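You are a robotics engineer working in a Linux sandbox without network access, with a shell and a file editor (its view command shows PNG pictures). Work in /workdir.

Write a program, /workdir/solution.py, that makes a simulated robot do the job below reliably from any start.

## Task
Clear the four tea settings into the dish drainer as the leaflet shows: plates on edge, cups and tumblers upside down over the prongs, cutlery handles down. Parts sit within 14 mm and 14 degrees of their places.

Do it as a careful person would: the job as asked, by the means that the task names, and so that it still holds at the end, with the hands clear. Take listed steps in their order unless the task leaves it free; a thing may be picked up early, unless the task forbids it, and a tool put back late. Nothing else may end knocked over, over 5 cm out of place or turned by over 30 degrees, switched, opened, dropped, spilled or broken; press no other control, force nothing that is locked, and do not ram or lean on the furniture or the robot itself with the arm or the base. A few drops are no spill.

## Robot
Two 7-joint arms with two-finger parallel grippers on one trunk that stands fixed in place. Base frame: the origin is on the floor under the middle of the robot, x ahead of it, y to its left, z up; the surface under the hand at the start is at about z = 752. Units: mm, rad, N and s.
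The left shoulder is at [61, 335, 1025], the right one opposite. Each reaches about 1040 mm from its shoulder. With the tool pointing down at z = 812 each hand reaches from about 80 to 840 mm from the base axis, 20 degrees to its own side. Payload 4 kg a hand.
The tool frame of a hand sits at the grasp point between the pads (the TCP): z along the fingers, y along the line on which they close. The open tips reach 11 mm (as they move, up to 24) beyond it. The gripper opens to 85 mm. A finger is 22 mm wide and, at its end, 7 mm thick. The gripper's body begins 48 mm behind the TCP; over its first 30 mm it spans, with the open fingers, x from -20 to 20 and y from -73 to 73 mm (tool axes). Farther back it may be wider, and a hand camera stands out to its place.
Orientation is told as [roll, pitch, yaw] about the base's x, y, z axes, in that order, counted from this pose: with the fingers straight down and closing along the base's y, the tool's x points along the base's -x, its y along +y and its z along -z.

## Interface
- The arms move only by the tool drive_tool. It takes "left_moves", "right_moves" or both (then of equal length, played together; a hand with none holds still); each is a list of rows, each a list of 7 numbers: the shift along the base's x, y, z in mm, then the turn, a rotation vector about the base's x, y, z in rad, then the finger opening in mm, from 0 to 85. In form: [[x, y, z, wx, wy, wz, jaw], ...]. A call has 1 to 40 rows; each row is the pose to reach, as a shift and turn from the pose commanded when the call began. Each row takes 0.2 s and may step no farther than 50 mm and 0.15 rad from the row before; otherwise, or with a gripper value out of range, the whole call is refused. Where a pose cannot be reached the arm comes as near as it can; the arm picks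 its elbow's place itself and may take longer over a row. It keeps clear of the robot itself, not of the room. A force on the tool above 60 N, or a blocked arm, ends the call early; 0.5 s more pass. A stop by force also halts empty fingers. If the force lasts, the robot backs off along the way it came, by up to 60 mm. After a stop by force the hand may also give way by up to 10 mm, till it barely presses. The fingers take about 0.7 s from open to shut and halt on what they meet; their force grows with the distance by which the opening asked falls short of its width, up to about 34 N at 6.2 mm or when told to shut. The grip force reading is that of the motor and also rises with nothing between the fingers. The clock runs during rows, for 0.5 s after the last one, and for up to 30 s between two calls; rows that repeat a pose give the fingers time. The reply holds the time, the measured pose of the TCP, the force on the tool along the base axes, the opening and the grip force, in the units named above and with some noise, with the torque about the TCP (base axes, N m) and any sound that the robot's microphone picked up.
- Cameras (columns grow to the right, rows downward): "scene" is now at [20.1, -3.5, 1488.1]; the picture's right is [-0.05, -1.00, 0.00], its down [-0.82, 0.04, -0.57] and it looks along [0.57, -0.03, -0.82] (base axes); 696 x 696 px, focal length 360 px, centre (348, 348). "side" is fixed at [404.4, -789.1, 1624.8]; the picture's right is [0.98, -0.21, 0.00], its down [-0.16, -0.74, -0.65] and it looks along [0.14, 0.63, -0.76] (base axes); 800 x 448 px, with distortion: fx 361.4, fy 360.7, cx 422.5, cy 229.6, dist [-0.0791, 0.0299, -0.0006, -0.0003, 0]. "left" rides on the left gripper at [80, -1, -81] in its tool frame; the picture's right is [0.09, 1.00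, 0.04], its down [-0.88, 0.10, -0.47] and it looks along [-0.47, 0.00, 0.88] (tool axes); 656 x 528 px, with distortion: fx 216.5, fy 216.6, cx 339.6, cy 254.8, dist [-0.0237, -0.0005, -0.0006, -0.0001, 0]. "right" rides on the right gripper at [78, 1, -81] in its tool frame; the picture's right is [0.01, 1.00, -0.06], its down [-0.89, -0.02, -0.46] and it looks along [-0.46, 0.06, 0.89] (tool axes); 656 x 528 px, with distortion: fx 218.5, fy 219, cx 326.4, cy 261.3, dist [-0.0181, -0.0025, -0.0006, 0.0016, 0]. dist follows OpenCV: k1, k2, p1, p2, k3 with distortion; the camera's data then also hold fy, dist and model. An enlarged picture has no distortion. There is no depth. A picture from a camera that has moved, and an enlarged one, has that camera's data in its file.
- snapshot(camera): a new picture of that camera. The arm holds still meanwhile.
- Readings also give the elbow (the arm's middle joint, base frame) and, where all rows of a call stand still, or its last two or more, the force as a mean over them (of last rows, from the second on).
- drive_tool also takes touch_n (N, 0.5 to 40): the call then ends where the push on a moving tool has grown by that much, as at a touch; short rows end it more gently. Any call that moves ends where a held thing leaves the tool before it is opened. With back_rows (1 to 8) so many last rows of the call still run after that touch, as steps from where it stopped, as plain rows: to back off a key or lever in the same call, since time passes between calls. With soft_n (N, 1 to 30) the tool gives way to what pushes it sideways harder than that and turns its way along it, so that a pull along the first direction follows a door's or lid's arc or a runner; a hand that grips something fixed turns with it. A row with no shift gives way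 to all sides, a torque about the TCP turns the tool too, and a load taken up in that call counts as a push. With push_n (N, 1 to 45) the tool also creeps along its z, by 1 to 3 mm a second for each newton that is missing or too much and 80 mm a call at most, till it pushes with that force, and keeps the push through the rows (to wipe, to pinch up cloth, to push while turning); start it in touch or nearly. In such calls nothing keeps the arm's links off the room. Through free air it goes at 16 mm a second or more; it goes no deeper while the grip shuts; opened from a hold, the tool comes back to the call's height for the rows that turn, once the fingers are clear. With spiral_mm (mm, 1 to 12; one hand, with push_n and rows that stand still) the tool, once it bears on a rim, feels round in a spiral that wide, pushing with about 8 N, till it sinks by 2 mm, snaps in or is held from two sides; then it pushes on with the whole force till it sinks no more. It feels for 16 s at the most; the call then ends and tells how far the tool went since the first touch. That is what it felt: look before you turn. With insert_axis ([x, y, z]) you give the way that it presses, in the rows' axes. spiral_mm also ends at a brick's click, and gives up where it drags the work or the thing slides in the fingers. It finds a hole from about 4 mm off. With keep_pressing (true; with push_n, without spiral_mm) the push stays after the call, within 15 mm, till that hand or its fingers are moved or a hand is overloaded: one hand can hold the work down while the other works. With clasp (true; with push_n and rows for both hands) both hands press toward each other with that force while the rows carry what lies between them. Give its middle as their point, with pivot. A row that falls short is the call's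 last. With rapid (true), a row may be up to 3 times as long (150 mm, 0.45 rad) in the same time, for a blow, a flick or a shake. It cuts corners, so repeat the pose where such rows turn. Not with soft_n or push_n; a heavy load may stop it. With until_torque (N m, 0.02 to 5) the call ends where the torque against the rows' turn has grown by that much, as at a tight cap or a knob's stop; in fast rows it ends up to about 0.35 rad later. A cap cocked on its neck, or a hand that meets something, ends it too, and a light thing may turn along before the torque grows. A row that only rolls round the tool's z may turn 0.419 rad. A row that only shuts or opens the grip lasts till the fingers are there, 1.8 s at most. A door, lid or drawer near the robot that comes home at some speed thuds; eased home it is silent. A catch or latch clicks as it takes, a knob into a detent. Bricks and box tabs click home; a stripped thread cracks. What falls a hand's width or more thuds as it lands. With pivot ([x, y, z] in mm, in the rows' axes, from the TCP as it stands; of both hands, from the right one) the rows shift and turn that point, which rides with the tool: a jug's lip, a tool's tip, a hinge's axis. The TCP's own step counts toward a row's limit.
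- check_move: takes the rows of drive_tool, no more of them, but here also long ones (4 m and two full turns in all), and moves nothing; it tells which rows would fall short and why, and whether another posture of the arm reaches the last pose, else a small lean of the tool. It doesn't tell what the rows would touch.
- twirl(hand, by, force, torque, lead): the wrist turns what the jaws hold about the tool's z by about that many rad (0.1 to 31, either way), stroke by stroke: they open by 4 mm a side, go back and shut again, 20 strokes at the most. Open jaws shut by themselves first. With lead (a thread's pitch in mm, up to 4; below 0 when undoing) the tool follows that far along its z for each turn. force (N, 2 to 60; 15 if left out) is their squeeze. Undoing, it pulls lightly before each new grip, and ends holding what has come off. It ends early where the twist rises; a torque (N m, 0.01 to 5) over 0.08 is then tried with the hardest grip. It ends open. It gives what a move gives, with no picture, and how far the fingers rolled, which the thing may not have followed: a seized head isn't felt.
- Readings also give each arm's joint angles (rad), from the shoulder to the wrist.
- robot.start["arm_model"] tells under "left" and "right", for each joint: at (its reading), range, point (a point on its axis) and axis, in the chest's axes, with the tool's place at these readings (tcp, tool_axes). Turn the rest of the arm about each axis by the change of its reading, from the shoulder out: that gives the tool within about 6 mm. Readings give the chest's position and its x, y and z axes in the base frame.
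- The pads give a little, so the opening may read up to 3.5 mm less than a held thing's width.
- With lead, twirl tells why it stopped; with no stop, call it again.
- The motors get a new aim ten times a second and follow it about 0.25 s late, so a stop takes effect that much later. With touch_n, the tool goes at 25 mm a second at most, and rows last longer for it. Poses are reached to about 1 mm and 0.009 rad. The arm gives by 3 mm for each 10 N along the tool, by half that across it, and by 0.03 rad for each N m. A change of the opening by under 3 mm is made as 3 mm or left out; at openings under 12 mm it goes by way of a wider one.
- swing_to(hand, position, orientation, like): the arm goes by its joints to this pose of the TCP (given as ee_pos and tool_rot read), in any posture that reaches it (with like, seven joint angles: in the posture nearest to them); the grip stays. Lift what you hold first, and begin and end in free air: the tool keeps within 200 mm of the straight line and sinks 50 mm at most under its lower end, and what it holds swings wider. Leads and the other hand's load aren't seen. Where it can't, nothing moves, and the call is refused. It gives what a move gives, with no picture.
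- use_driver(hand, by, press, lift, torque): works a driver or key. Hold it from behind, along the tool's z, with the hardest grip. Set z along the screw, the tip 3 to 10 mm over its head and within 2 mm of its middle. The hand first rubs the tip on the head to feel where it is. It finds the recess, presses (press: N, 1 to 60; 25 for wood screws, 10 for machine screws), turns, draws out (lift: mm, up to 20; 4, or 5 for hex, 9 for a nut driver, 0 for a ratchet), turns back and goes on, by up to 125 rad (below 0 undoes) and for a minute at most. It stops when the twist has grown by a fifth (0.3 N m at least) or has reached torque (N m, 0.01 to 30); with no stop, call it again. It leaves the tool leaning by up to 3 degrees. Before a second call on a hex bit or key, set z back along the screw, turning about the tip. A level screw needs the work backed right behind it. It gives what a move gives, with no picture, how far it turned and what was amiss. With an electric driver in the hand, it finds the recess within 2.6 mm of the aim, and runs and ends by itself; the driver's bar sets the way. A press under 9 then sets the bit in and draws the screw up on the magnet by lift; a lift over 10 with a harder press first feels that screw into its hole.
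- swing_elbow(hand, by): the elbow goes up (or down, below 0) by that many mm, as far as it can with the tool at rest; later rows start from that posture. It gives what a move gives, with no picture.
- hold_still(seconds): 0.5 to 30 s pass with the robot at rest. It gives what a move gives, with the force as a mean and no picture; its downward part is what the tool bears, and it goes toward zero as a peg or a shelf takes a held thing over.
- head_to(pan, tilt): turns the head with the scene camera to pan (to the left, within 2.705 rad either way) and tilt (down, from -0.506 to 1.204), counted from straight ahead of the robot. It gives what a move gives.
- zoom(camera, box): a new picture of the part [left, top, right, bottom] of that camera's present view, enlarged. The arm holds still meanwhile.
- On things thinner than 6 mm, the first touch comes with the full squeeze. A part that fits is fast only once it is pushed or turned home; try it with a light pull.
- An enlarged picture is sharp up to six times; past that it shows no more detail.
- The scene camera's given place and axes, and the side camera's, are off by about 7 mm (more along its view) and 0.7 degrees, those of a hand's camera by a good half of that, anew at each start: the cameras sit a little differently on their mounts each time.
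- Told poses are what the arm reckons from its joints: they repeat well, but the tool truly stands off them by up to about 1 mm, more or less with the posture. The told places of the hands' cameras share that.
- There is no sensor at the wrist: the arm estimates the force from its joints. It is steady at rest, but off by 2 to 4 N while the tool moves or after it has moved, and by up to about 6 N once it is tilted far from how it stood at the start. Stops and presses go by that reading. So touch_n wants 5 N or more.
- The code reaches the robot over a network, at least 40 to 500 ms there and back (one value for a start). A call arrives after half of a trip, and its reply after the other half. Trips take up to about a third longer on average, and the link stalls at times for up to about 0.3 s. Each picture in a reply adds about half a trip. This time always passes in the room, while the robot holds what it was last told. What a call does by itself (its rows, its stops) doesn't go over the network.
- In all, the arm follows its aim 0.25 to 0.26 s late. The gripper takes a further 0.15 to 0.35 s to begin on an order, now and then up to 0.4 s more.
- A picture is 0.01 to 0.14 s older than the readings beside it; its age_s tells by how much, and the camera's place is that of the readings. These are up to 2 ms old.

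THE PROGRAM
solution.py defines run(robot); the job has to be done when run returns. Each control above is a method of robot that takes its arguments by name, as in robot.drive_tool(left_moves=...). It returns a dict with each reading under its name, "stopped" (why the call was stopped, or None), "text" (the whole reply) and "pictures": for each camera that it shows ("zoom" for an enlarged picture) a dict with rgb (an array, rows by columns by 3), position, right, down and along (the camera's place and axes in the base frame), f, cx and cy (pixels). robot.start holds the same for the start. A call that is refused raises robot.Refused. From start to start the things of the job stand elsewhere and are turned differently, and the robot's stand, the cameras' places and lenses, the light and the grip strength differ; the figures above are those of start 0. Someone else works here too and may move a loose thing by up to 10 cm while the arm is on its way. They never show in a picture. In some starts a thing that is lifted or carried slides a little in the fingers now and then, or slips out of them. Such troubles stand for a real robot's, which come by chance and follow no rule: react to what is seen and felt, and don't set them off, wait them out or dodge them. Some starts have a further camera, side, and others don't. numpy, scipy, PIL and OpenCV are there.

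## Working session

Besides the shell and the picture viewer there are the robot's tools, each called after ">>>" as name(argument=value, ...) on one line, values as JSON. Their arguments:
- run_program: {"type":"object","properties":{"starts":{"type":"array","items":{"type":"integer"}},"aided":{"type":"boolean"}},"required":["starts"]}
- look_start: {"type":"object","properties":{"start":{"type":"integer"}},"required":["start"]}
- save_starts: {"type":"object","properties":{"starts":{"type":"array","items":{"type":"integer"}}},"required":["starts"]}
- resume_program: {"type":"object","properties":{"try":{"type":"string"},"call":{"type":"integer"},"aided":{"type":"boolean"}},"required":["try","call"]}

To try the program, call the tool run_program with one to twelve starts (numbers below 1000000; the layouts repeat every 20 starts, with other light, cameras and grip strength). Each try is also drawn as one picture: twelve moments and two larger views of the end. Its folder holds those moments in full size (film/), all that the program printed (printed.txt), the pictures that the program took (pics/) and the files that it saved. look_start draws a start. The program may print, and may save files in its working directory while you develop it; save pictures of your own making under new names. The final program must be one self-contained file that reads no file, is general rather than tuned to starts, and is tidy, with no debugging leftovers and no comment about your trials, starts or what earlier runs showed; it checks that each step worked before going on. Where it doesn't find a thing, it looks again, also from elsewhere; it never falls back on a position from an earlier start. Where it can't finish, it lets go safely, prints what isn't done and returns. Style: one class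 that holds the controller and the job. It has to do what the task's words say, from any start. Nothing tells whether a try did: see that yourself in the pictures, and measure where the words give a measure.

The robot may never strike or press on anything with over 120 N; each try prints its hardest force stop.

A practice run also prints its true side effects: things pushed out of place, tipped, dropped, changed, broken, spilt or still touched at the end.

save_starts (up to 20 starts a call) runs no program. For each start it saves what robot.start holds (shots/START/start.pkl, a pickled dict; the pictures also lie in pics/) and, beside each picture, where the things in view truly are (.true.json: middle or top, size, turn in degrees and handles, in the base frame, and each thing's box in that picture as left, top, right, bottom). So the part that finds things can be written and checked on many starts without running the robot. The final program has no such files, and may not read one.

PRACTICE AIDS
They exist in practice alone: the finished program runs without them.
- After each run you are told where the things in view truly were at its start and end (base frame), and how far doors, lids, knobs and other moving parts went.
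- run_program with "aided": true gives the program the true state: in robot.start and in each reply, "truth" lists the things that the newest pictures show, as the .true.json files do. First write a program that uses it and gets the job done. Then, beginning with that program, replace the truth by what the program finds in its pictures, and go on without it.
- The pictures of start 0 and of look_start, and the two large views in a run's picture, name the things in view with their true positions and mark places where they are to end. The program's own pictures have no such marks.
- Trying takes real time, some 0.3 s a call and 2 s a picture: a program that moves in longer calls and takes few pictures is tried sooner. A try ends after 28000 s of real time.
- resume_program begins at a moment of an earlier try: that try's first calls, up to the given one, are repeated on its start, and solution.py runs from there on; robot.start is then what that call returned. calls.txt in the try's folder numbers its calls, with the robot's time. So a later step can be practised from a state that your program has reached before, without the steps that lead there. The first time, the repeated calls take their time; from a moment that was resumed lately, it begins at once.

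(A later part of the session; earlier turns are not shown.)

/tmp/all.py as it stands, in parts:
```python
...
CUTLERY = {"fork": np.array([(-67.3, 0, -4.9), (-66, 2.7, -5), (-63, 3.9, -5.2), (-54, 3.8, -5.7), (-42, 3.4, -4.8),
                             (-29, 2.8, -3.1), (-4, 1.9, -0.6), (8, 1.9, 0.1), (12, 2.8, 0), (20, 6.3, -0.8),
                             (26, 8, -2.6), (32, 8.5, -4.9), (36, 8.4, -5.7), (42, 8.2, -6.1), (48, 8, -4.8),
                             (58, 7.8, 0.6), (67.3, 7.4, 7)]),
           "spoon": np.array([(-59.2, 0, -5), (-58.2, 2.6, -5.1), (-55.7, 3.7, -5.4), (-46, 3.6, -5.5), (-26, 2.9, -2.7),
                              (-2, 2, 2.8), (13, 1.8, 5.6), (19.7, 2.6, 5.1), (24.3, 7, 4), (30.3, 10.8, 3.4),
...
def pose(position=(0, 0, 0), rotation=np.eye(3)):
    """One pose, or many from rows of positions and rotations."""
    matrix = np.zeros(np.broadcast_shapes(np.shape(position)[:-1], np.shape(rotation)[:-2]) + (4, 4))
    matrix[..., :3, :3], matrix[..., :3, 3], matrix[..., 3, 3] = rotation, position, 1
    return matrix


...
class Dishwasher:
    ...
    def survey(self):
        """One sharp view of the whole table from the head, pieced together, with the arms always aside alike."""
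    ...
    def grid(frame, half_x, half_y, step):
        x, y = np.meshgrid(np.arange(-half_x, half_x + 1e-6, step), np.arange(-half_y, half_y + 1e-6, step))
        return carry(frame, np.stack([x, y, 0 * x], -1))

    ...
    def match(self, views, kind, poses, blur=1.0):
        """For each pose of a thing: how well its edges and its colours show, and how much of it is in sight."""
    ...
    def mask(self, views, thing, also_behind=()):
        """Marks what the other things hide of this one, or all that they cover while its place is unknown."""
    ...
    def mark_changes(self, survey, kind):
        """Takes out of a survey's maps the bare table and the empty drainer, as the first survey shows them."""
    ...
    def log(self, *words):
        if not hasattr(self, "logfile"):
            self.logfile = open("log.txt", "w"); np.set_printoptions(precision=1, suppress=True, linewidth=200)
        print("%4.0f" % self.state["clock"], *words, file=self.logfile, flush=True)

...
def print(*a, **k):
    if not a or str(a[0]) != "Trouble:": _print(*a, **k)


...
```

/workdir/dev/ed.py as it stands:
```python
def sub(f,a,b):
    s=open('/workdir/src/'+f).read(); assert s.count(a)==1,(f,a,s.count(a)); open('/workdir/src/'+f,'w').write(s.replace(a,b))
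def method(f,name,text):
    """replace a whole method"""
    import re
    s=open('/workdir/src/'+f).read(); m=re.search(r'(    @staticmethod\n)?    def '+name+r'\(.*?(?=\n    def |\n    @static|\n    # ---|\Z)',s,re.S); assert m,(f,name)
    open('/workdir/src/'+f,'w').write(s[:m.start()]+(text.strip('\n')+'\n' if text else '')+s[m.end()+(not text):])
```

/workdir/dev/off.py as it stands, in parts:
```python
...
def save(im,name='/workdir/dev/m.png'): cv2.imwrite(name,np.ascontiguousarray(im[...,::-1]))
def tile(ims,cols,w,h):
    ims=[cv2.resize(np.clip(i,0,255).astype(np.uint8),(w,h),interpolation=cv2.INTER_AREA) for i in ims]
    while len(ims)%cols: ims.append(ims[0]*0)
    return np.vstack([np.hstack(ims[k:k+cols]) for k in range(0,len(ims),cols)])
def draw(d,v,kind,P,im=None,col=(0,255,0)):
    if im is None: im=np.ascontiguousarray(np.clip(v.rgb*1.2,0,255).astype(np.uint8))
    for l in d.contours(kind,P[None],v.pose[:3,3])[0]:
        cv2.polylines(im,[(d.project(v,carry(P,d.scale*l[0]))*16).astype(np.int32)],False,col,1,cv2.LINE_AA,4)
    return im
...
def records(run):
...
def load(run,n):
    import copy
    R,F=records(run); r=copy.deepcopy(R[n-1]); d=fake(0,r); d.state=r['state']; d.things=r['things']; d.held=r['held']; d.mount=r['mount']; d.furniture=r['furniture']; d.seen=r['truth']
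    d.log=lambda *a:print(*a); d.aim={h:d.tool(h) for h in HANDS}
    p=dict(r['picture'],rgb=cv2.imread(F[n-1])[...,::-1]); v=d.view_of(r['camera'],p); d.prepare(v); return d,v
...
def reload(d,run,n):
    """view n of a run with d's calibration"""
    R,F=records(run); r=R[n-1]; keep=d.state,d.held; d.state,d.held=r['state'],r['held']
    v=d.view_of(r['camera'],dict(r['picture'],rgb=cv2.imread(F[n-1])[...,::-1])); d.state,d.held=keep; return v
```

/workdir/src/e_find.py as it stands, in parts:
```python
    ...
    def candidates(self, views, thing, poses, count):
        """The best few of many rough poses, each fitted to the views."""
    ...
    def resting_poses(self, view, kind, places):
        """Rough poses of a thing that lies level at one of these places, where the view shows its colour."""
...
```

View /workdir/runs/021_start43/film.png

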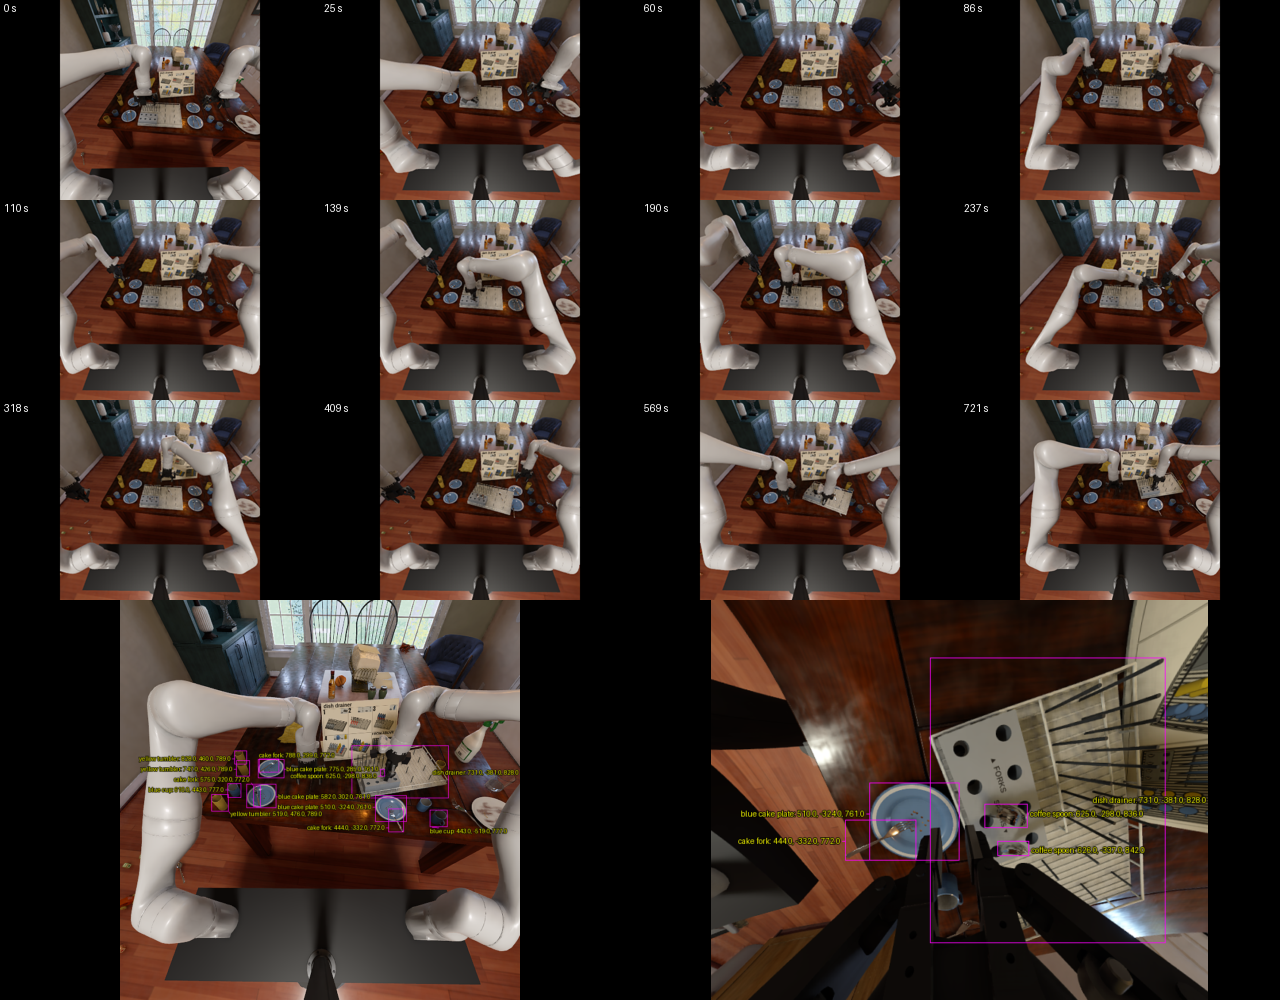

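```bash
cd /workdir/dev; export OMP_NUM_THREADS=1
cat >> off.py <<'E'
def resurvey(run,n,res=None):
    """the survey whose last tile is view n; first survey from dev/res/<res>.pkl or the run's own"""
    d,_=load(run,n); R,F=records(run); d.travel=lambda *a,**k:None; d.plan_parking=lambda *a:0
    def build(n):
        it=iter(range(n-7,n+1)); d.zoom=lambda *a:reload(d,run,next(it)); keep=d.state; d.state=R[n-1]['state']; v=d.survey(); d.state=keep; return v
    if res:
        S=pickle.load(open(f'/workdir/dev/res/{res}.pkl','rb')); d.lens=S['lens']; f=d.first_survey=S['first_survey']; f.rgb=f.rgb.astype(np.float32); f.clear=f.clear*np.float32(1e4)
    else:
        import json; J=json.load(open(sorted(glob.glob(f'/workdir/runs/{run}/pics/*_scene.json'))[1])); d.lens['scene']=dict(J,rgb=np.zeros((696,696,3),np.uint8))
        k=next(r['n'] for r in R[1:] if r['camera']=='scene')+7; d.first_survey=build(k); things=d.things; d.things=R[k+8]['things']; d.mask([d.first_survey],Record(kind='drainer',pose=None)); d.things=things
    return d,build(n)
E
python3 -W ignore - <<'E'
from off import *
d,v=resurvey('021_start43',8,247); d.mark_changes(v,'spoon')
save(tile([x[300:1000,500:2300] for x in (v.rgb*1.3,d.first_survey.rgb*1.3,np.dstack([v.maps['spoon']*255]*3))],1,1200,467))
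E
```

```text
(no output)
```

View /workdir/dev/m.png

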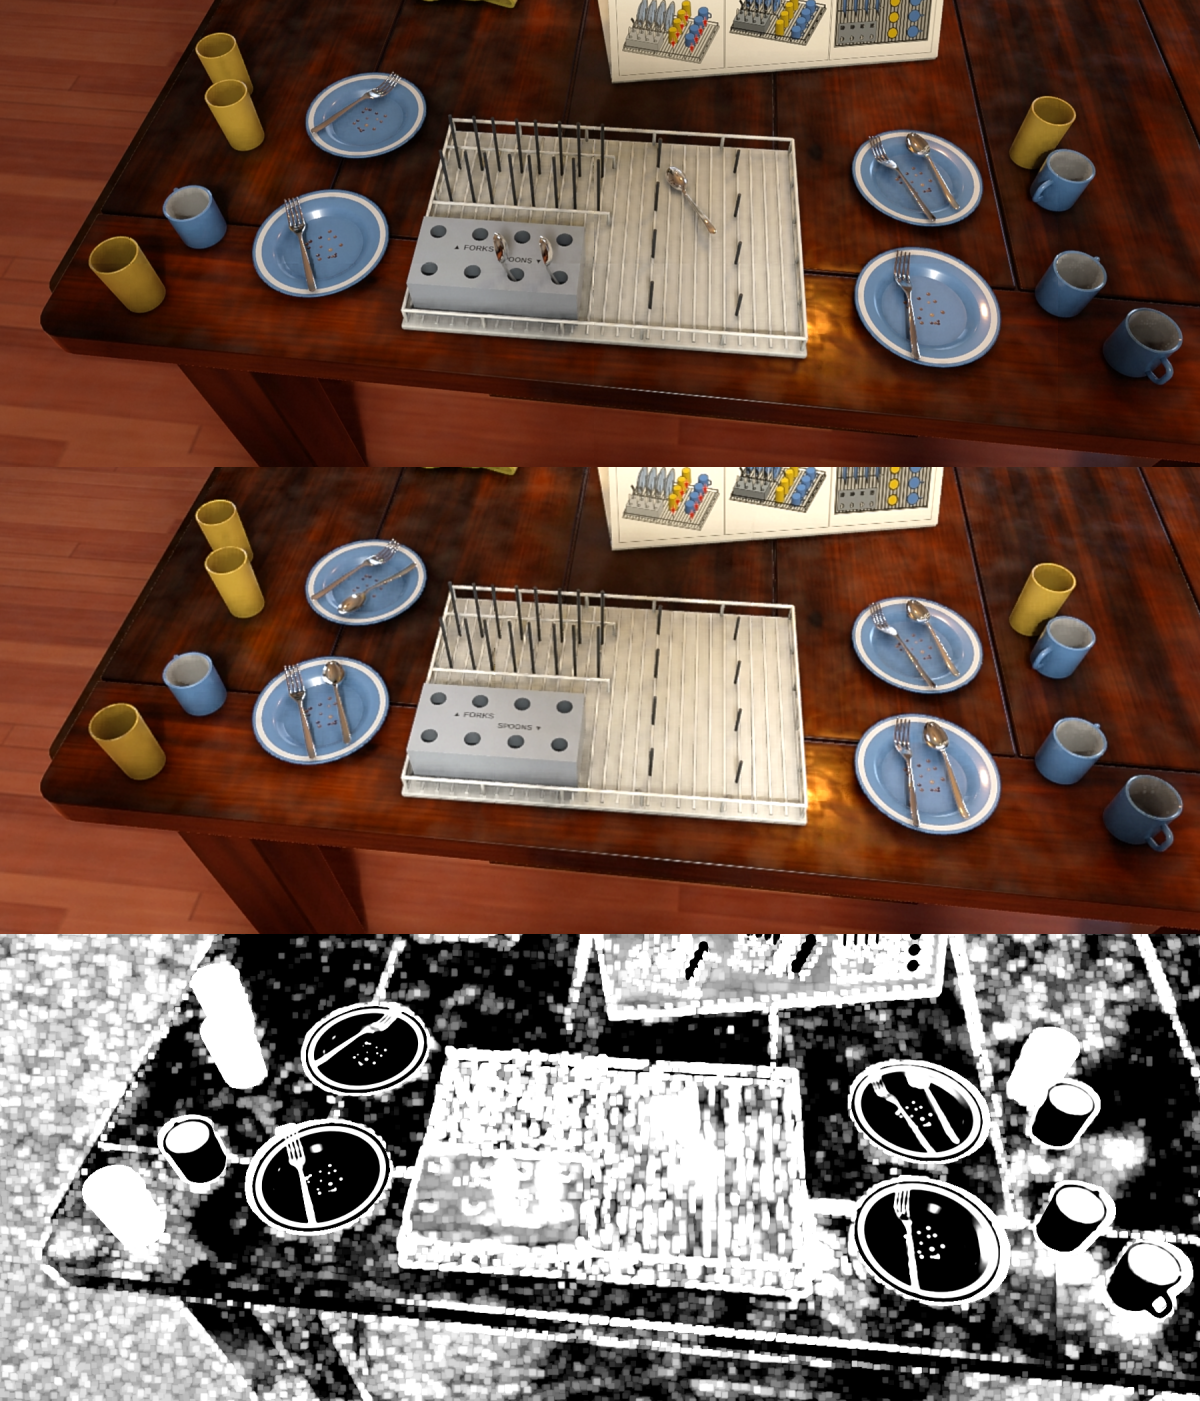

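```bash
cd /workdir/dev; export OMP_NUM_THREADS=1; cat > /tmp/e.py <<'E'
from ed import *
method('e_find.py','mark_changes','''
    def mark_changes(self, survey, kind):
        """Takes out of a survey's maps the bare table and the empty drainer, as the first survey shows them."""
        now, before = (cv2.GaussianBlur(view.rgb, (0, 0), 1.8) for view in (survey, self.first_survey))
        exposure = np.median((now[::8, ::8] + 1) / (before[::8, ::8] + 1), (0, 1))
        now, before = np.log(now + 30), np.log(before * exposure + 30)
        shade = ndimage.median_filter((now - before)[4::8, 4::8], (13, 13, 1))
        before += cv2.resize(shade, before.shape[1::-1]) * (kind in CUTLERY)
        change = np.maximum(now - cv2.dilate(before, None), cv2.erode(before, None) - now).max(2)
        change = np.maximum(np.clip(change / 0.05 - 1, 0, 1), self.first_survey.clear < 5e3)
        change = cv2.dilate(change, np.ones((7, 7)))
        survey.maps.update({kind: survey.maps[kind] * change, "edges": survey.maps["edges"] * change[..., None],
                            "unchanged": 1 - change})
''')
E
PYTHONPATH=. python3 /tmp/e.py
cat > t22.py <<'E'
from off import *
d,v=resurvey('021_start43',8,247); t0=time.time(); d.mark_changes(v,'spoon'); print(time.time()-t0)
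t=next(t for t in d.things if t.pose is None); d.mask([v],t)
P=d.resting_poses(v,'spoon',d.grid(d.rack@pose((0,80,0)),640,290,4)); print(len(P),time.time()-t0)
F=np.array(d.candidates([v],t,P,8)); print(d.match([v],'spoon',F,1.5).score,time.time()-t0); im=None
for k,f in enumerate(F): im=draw(d,v,'spoon',f,im,(0,255,0) if k==0 else (255,0,0))
save(tile([x[300:1000,500:2300] for x in (im,np.dstack([v.maps['spoon']*255*(v.clear>5e3)]*3))],1,1200,467))
E
python3 -W ignore t22.py
```

```text
0.6179108619689941
68211 1.2591590881347656
[0.53 0.49 0.45 0.45 0.46 0.49 0.45 0.43] 3.213083267211914
```

View /workdir/dev/m.png

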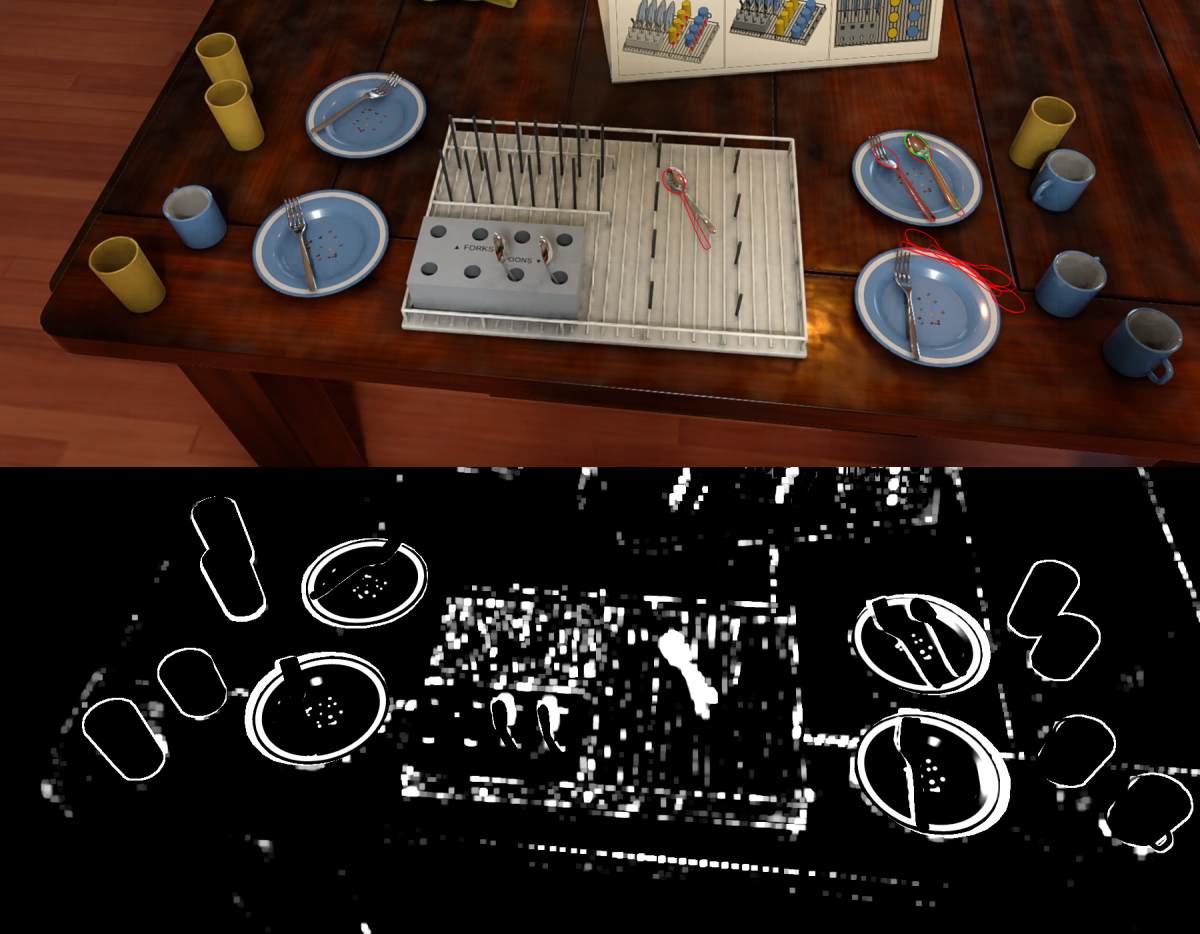

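```bash
cd /workdir; wc -l src/*.py dev/*.py; cat src/a_head.py
```

```text
   181 src/a_head.py
   423 src/b_arm.py
   224 src/c_see.py
   202 src/d_match.py
   258 src/e_find.py
   307 src/f_handle.py
   222 src/g_place.py
    59 dev/base.py
    57 dev/debug.py
    28 dev/e1.py
    28 dev/e2.py
    42 dev/e3.py
    34 dev/e4.py
    20 dev/e5.py
    38 dev/e6.py
     7 dev/ed.py
    38 dev/hand.py
    13 dev/jumps.py
    29 dev/layouts.py
    22 dev/lie.py
    35 dev/meas.py
    27 dev/meas2.py
    22 dev/mkresume.py
    64 dev/mock.py
    13 dev/mont.py
    75 dev/off.py
    27 dev/settle.py
    23 dev/sf.py
    22 dev/slides.py
    25 dev/srch.py
    23 dev/st.py
     6 dev/sv.py
    10 dev/sw.py
    41 dev/t1.py
    17 dev/t10.py
    31 dev/t11.py
    14 dev/t12.py
     6 dev/t13.py
    11 dev/t14.py
    31 dev/t15.py
    17 dev/t16.py
     6 dev/t17.py
    19 dev/t18.py
    15 dev/t19.py
    34 dev/t2.py
    18 dev/t20.py
     9 dev/t21.py
     7 dev/t22.py
     7 dev/t3.py
    12 dev/t4.py
    12 dev/t5.py
     8 dev/t6.py
    35 dev/t7.py
    12 dev/t8.py
    13 dev/t9.py
    30 dev/vis.py
  3009 total
"""Clears four tea settings into the dish drainer with two arms.

Lengths are in mm and angles in rad; poses are 4 x 4 matrices in the base frame.
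Sizes of the crockery and the drainer are nominal and are multiplied by the scale
measured on the cutlery block. The drainer's own frame lies on the table under its
middle, with u to the right, v away from the robot and z up.
"""
from functools import cache
from itertools import islice, product
from types import SimpleNamespace as Record

import cv2
import numpy as np
from scipy import ndimage
from scipy.optimize import least_squares
from scipy.spatial.transform import Rotation

HANDS = ("left", "right")
OTHER = {"left": "right", "right": "left"}
SIDE = {"left": 1.0, "right": -1.0}
EX, EY, EZ = np.eye(3)
DOWN = np.diag([-1.0, 1.0, -1.0])
DEG = np.pi / 180
STRIDE, TWIST = 45.0, 0.13

ROUGH_TABLE = 752.0
HOLE_U = (-177.0, -133.0, -89.0, -45.0)
HOLE_V = {"fork": -61.1, "spoon": -108.9}
HOLE_RADIUS, HOLE_TOP, HOLE_FLOOR = 8.6, 67.7, 10.0
TRAY = np.array([(-210.0, -143.0, 0.0), (210.0, 143.0, 3.0)])
BLOCK = np.array([(-197.0, -128.0, 0.0), (-26.0, -42.0, HOLE_TOP)])
SLOT_U = (-174.0, -126.4, -78.6, -31.0)
SLOT_V, SLOT_Z, PEG_TOP = 53.2, 90.0, 95.6
CROSS, VOID, MARGIN, STIFF = 3, 1.0, 0.15, 0.005
PRONG_U = {"tumbler": 48.0, "cup": 138.6}
PRONG_TOP = {"tumbler": 57.0, "cup": 44.0}
PRONG_V = (100.5, 34.0, -33.0, -100.0)
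RACK_FLOOR = 10.0

# Crockery: origin under the foot, z to the mouth, x to the handle; circles are (radius, z).
ROUND = {"plate": Record(mouth=(74.5, 16.3), foot=(42.0, 0.0), rings=((70.8, 16.9), (64.7, 16.2))),
         "cup": Record(mouth=(25.1, 53.8), foot=(23.5, 2.0), rings=((23.0, 53.4),)),
         "tumbler": Record(mouth=(23.3, 77.4), foot=(20.8, 2.0), rings=((21.9, 76.8),))}
HANDLE = np.array([(26, 0, 42.7), (30, 0, 42.9), (34.5, 0, 43), (38.5, 0, 41.3), (40.5, 0, 37), (40.5, 0, 31),
                   (40.5, 0, 26), (38.5, 0, 21), (33.5, 0, 17.8), (29.5, 0, 16.8), (25.5, 0, 15.8)])
# A ring that shows white from above and blue from beneath: radius, both heights, least sine of the view's slope.
WHITE_RING = {"plate": (67.7, 16.5, 13.5, 0.5), "cup": (13.0, 53.8, 0.0, 0.35)}
BRIM_SLOPE = 16.5 * DEG
VESSELS = ("cup", "tumbler")

# Cutlery: origin in the middle, x to the head, z to the hollow side; rows are (x, half width, z).
CUTLERY = {"fork": np.array([(-67.3, 0, -4.9), (-66, 2.7, -5), (-63, 3.9, -5.2), (-54, 3.8, -5.7), (-42, 3.4, -4.8),
                             (-29, 2.8, -3.1), (-4, 1.9, -0.6), (8, 1.9, 0.1), (12, 2.8, 0), (20, 6.3, -0.8),
                             (26, 8, -2.6), (32, 8.5, -4.9), (36, 8.4, -5.7), (42, 8.2, -6.1), (48, 8, -4.8),
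                             (58, 7.8, 0.6), (67.3, 7.4, 7)]),
           "spoon": np.array([(-59.2, 0, -5), (-58.2, 2.6, -5.1), (-55.7, 3.7, -5.4), (-46, 3.6, -5.5), (-26, 2.9, -2.7),
                              (-2, 2, 2.8), (13, 1.8, 5.6), (19.7, 2.6, 5.1), (24.3, 7, 4), (30.3, 10.8, 3.4),
                              (38.3, 12.1, 3.2), (46.3, 10.9, 3.5), (53.3, 7.8, 4.1), (57.8, 3.6, 4.7), (59.2, 0, 4.8)])}
# Lines past the ends and beside the neck, along which the edges of a wire would go on but not those of cutlery.
BLANKS = {"fork": (((-70, 3.6, -5), (-100, 3.6, -5)), ((70, 7.4, 7), (95, 7.4, 7)), ((70, 3, 7), (95, 3, 7)),
                   ((-30, 8.2, -3), (10, 8.2, -1))),
          "spoon": (((-62, 3.4, -5), (-92, 3.4, -5)), ((62, 3.4, 5), (77, 3.4, 5)), ((-15, 11.5, 1), (15, 11.5, 3)))}
# The back of the spoon's bowl is what this map makes of the unit sphere below z = -0.6.
BOWL = np.array([(23.8, 0, 0, 40.3), (0, 14.8, 0, 0), (0.3, 0, 19.5, 15.3), (0, 0, 0, 1)])
HEIGHT_ON_PLATE = {"fork": 21.3, "spoon": 19.7}
HEIGHT_ASTRAY = 15.0
OFFSET_IN_HOLE, LEAN_IN_HOLE, PLAY_IN_HOLE = 3.3, 3.5 * DEG, {"fork": 5.0, "spoon": 0.6}

LEAFLET_STEPS = (("spoon", "fork"), ("plate",), ("cup", "tumbler"))
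KINDS = sum(LEAFLET_STEPS, ())
SEATED_MM, SEATED_RAD = 12.0, 12.5 * DEG
# Pictures tell the roll of a slim, shiny piece only roughly, so it counts for less.
ROLL_TRUST = {"fork": 0.6, "spoon": 0.4}
FOUND, SURE, CERTAIN = 0.36, 0.48, 0.65
SIGHTS = ((0.0, -0.5), (0.55, 0.0), (-0.55, 0.0))
PARKING = ((400, 360), (370, 480), (270, 600), (130, 680))
TRIES = 15


def unit(v):
    v = np.asarray(v, float)
    return v / np.maximum(np.linalg.norm(v, axis=-1, keepdims=True), 1e-9)


def turn(axis, angle):
    """Rotation matrices about one axis, for one angle or many."""
    x, y, z = unit(axis)
    k = np.array([[0, -z, y], [z, 0, -x], [-y, x, 0]])
    angle = np.asarray(angle, float)[..., None, None]
    return np.eye(3) + np.sin(angle) * k + (1 - np.cos(angle)) * (k @ k)


def pose(position=(0, 0, 0), rotation=np.eye(3)):
    """One pose, or many from rows of positions and rotations."""
    matrix = np.zeros(np.broadcast_shapes(np.shape(position)[:-1], np.shape(rotation)[:-2]) + (4, 4))
    matrix[..., :3, :3], matrix[..., :3, 3], matrix[..., 3, 3] = rotation, position, 1
    return matrix


def axes(z, x):
    """The rotation with this z axis and an x axis as near to x as can be."""
    z = unit(z)
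    y = unit(np.cross(z, x))
    return np.column_stack([np.cross(y, z), y, z])


def moved(poses, shift):
    return pose(poses[..., :3, 3] + shift, poses[..., :3, :3])


def carry(poses, points):
    """Points given in the frame of each pose, in the outer frame."""
    points = np.asarray(points, float)
    if points.ndim == 1:
        return poses[..., :3, :3] @ points + poses[..., :3, 3]
    return points @ np.swapaxes(poses[..., :3, :3], -1, -2) + poses[..., None, :3, 3]


def difference(start, end):
    """The shift and the rotation vector that lead from one pose to the other."""
    twist = Rotation.from_matrix(end[:3, :3] @ start[:3, :3].T).as_rotvec()
    return np.r_[end[:3, 3] - start[:3, 3], twist]


def nudged(start, change):
    """The inverse of difference."""
    rotation = Rotation.from_rotvec(change[..., 3:]).as_matrix()
    return pose(start[..., :3, 3] + change[..., :3], rotation @ start[..., :3, :3])


def heading(angle):
    return np.stack([np.cos(angle), np.sin(angle), np.zeros_like(angle)], -1)


def middle_of(kind):
    return EZ * ROUND[kind].mouth[1] / 2 if kind in ROUND else np.zeros(3)


def edge_of(kind):
    """Points along one edge of a piece of cutlery."""
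    rows = CUTLERY[kind]
    x = np.union1d(rows[:, 0], np.arange(-50.0, 10, 10))
    return np.stack([x, np.interp(x, rows[:, 0], rows[:, 1]), np.interp(x, rows[:, 0], rows[:, 2])], 1)


def required(result, trouble):
    if not result:
        raise RuntimeError(trouble)
    return result


inverse = np.linalg.inv
length = np.linalg.norm


class Dishwasher:
    """The controller of both arms and the job that they do."""

    def __init__(self, robot):
        self.robot = robot
        self.state = dict(robot.start)
        self.aim = {hand: self.tool(hand) for hand in HANDS}
        self.jaw = {hand: min(85.0, self.state[hand + "_opening"]) for hand in HANDS}
        self.held = {hand: None for hand in HANDS}
        self.arm = {hand: self.read_arm(hand) for hand in HANDS}
        self.mount = {hand: inverse(self.tool(hand)) @ self.told_pose(robot.start["pictures"][hand])
                      for hand in HANDS}
        self.lens = dict(robot.start["pictures"])
        self.camera_error = {name: np.eye(4) for name in ("scene",) + HANDS}
        self.rack = None
        self.scale = 1.0
        self.table = ROUGH_TABLE
        self.grey = {}
        self.things = [Record(kind=kind, pose=None, last=None, place=None, grip=None, width=0.0, picker=None,
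                              votes=0.0, tries=0) for kind in KINDS for _ in range(4)]
        self.furniture = []
        self.first_survey = None
        self.aside = {}
        self.variety = 0.0
        self.random = np.random.default_rng(0)
```

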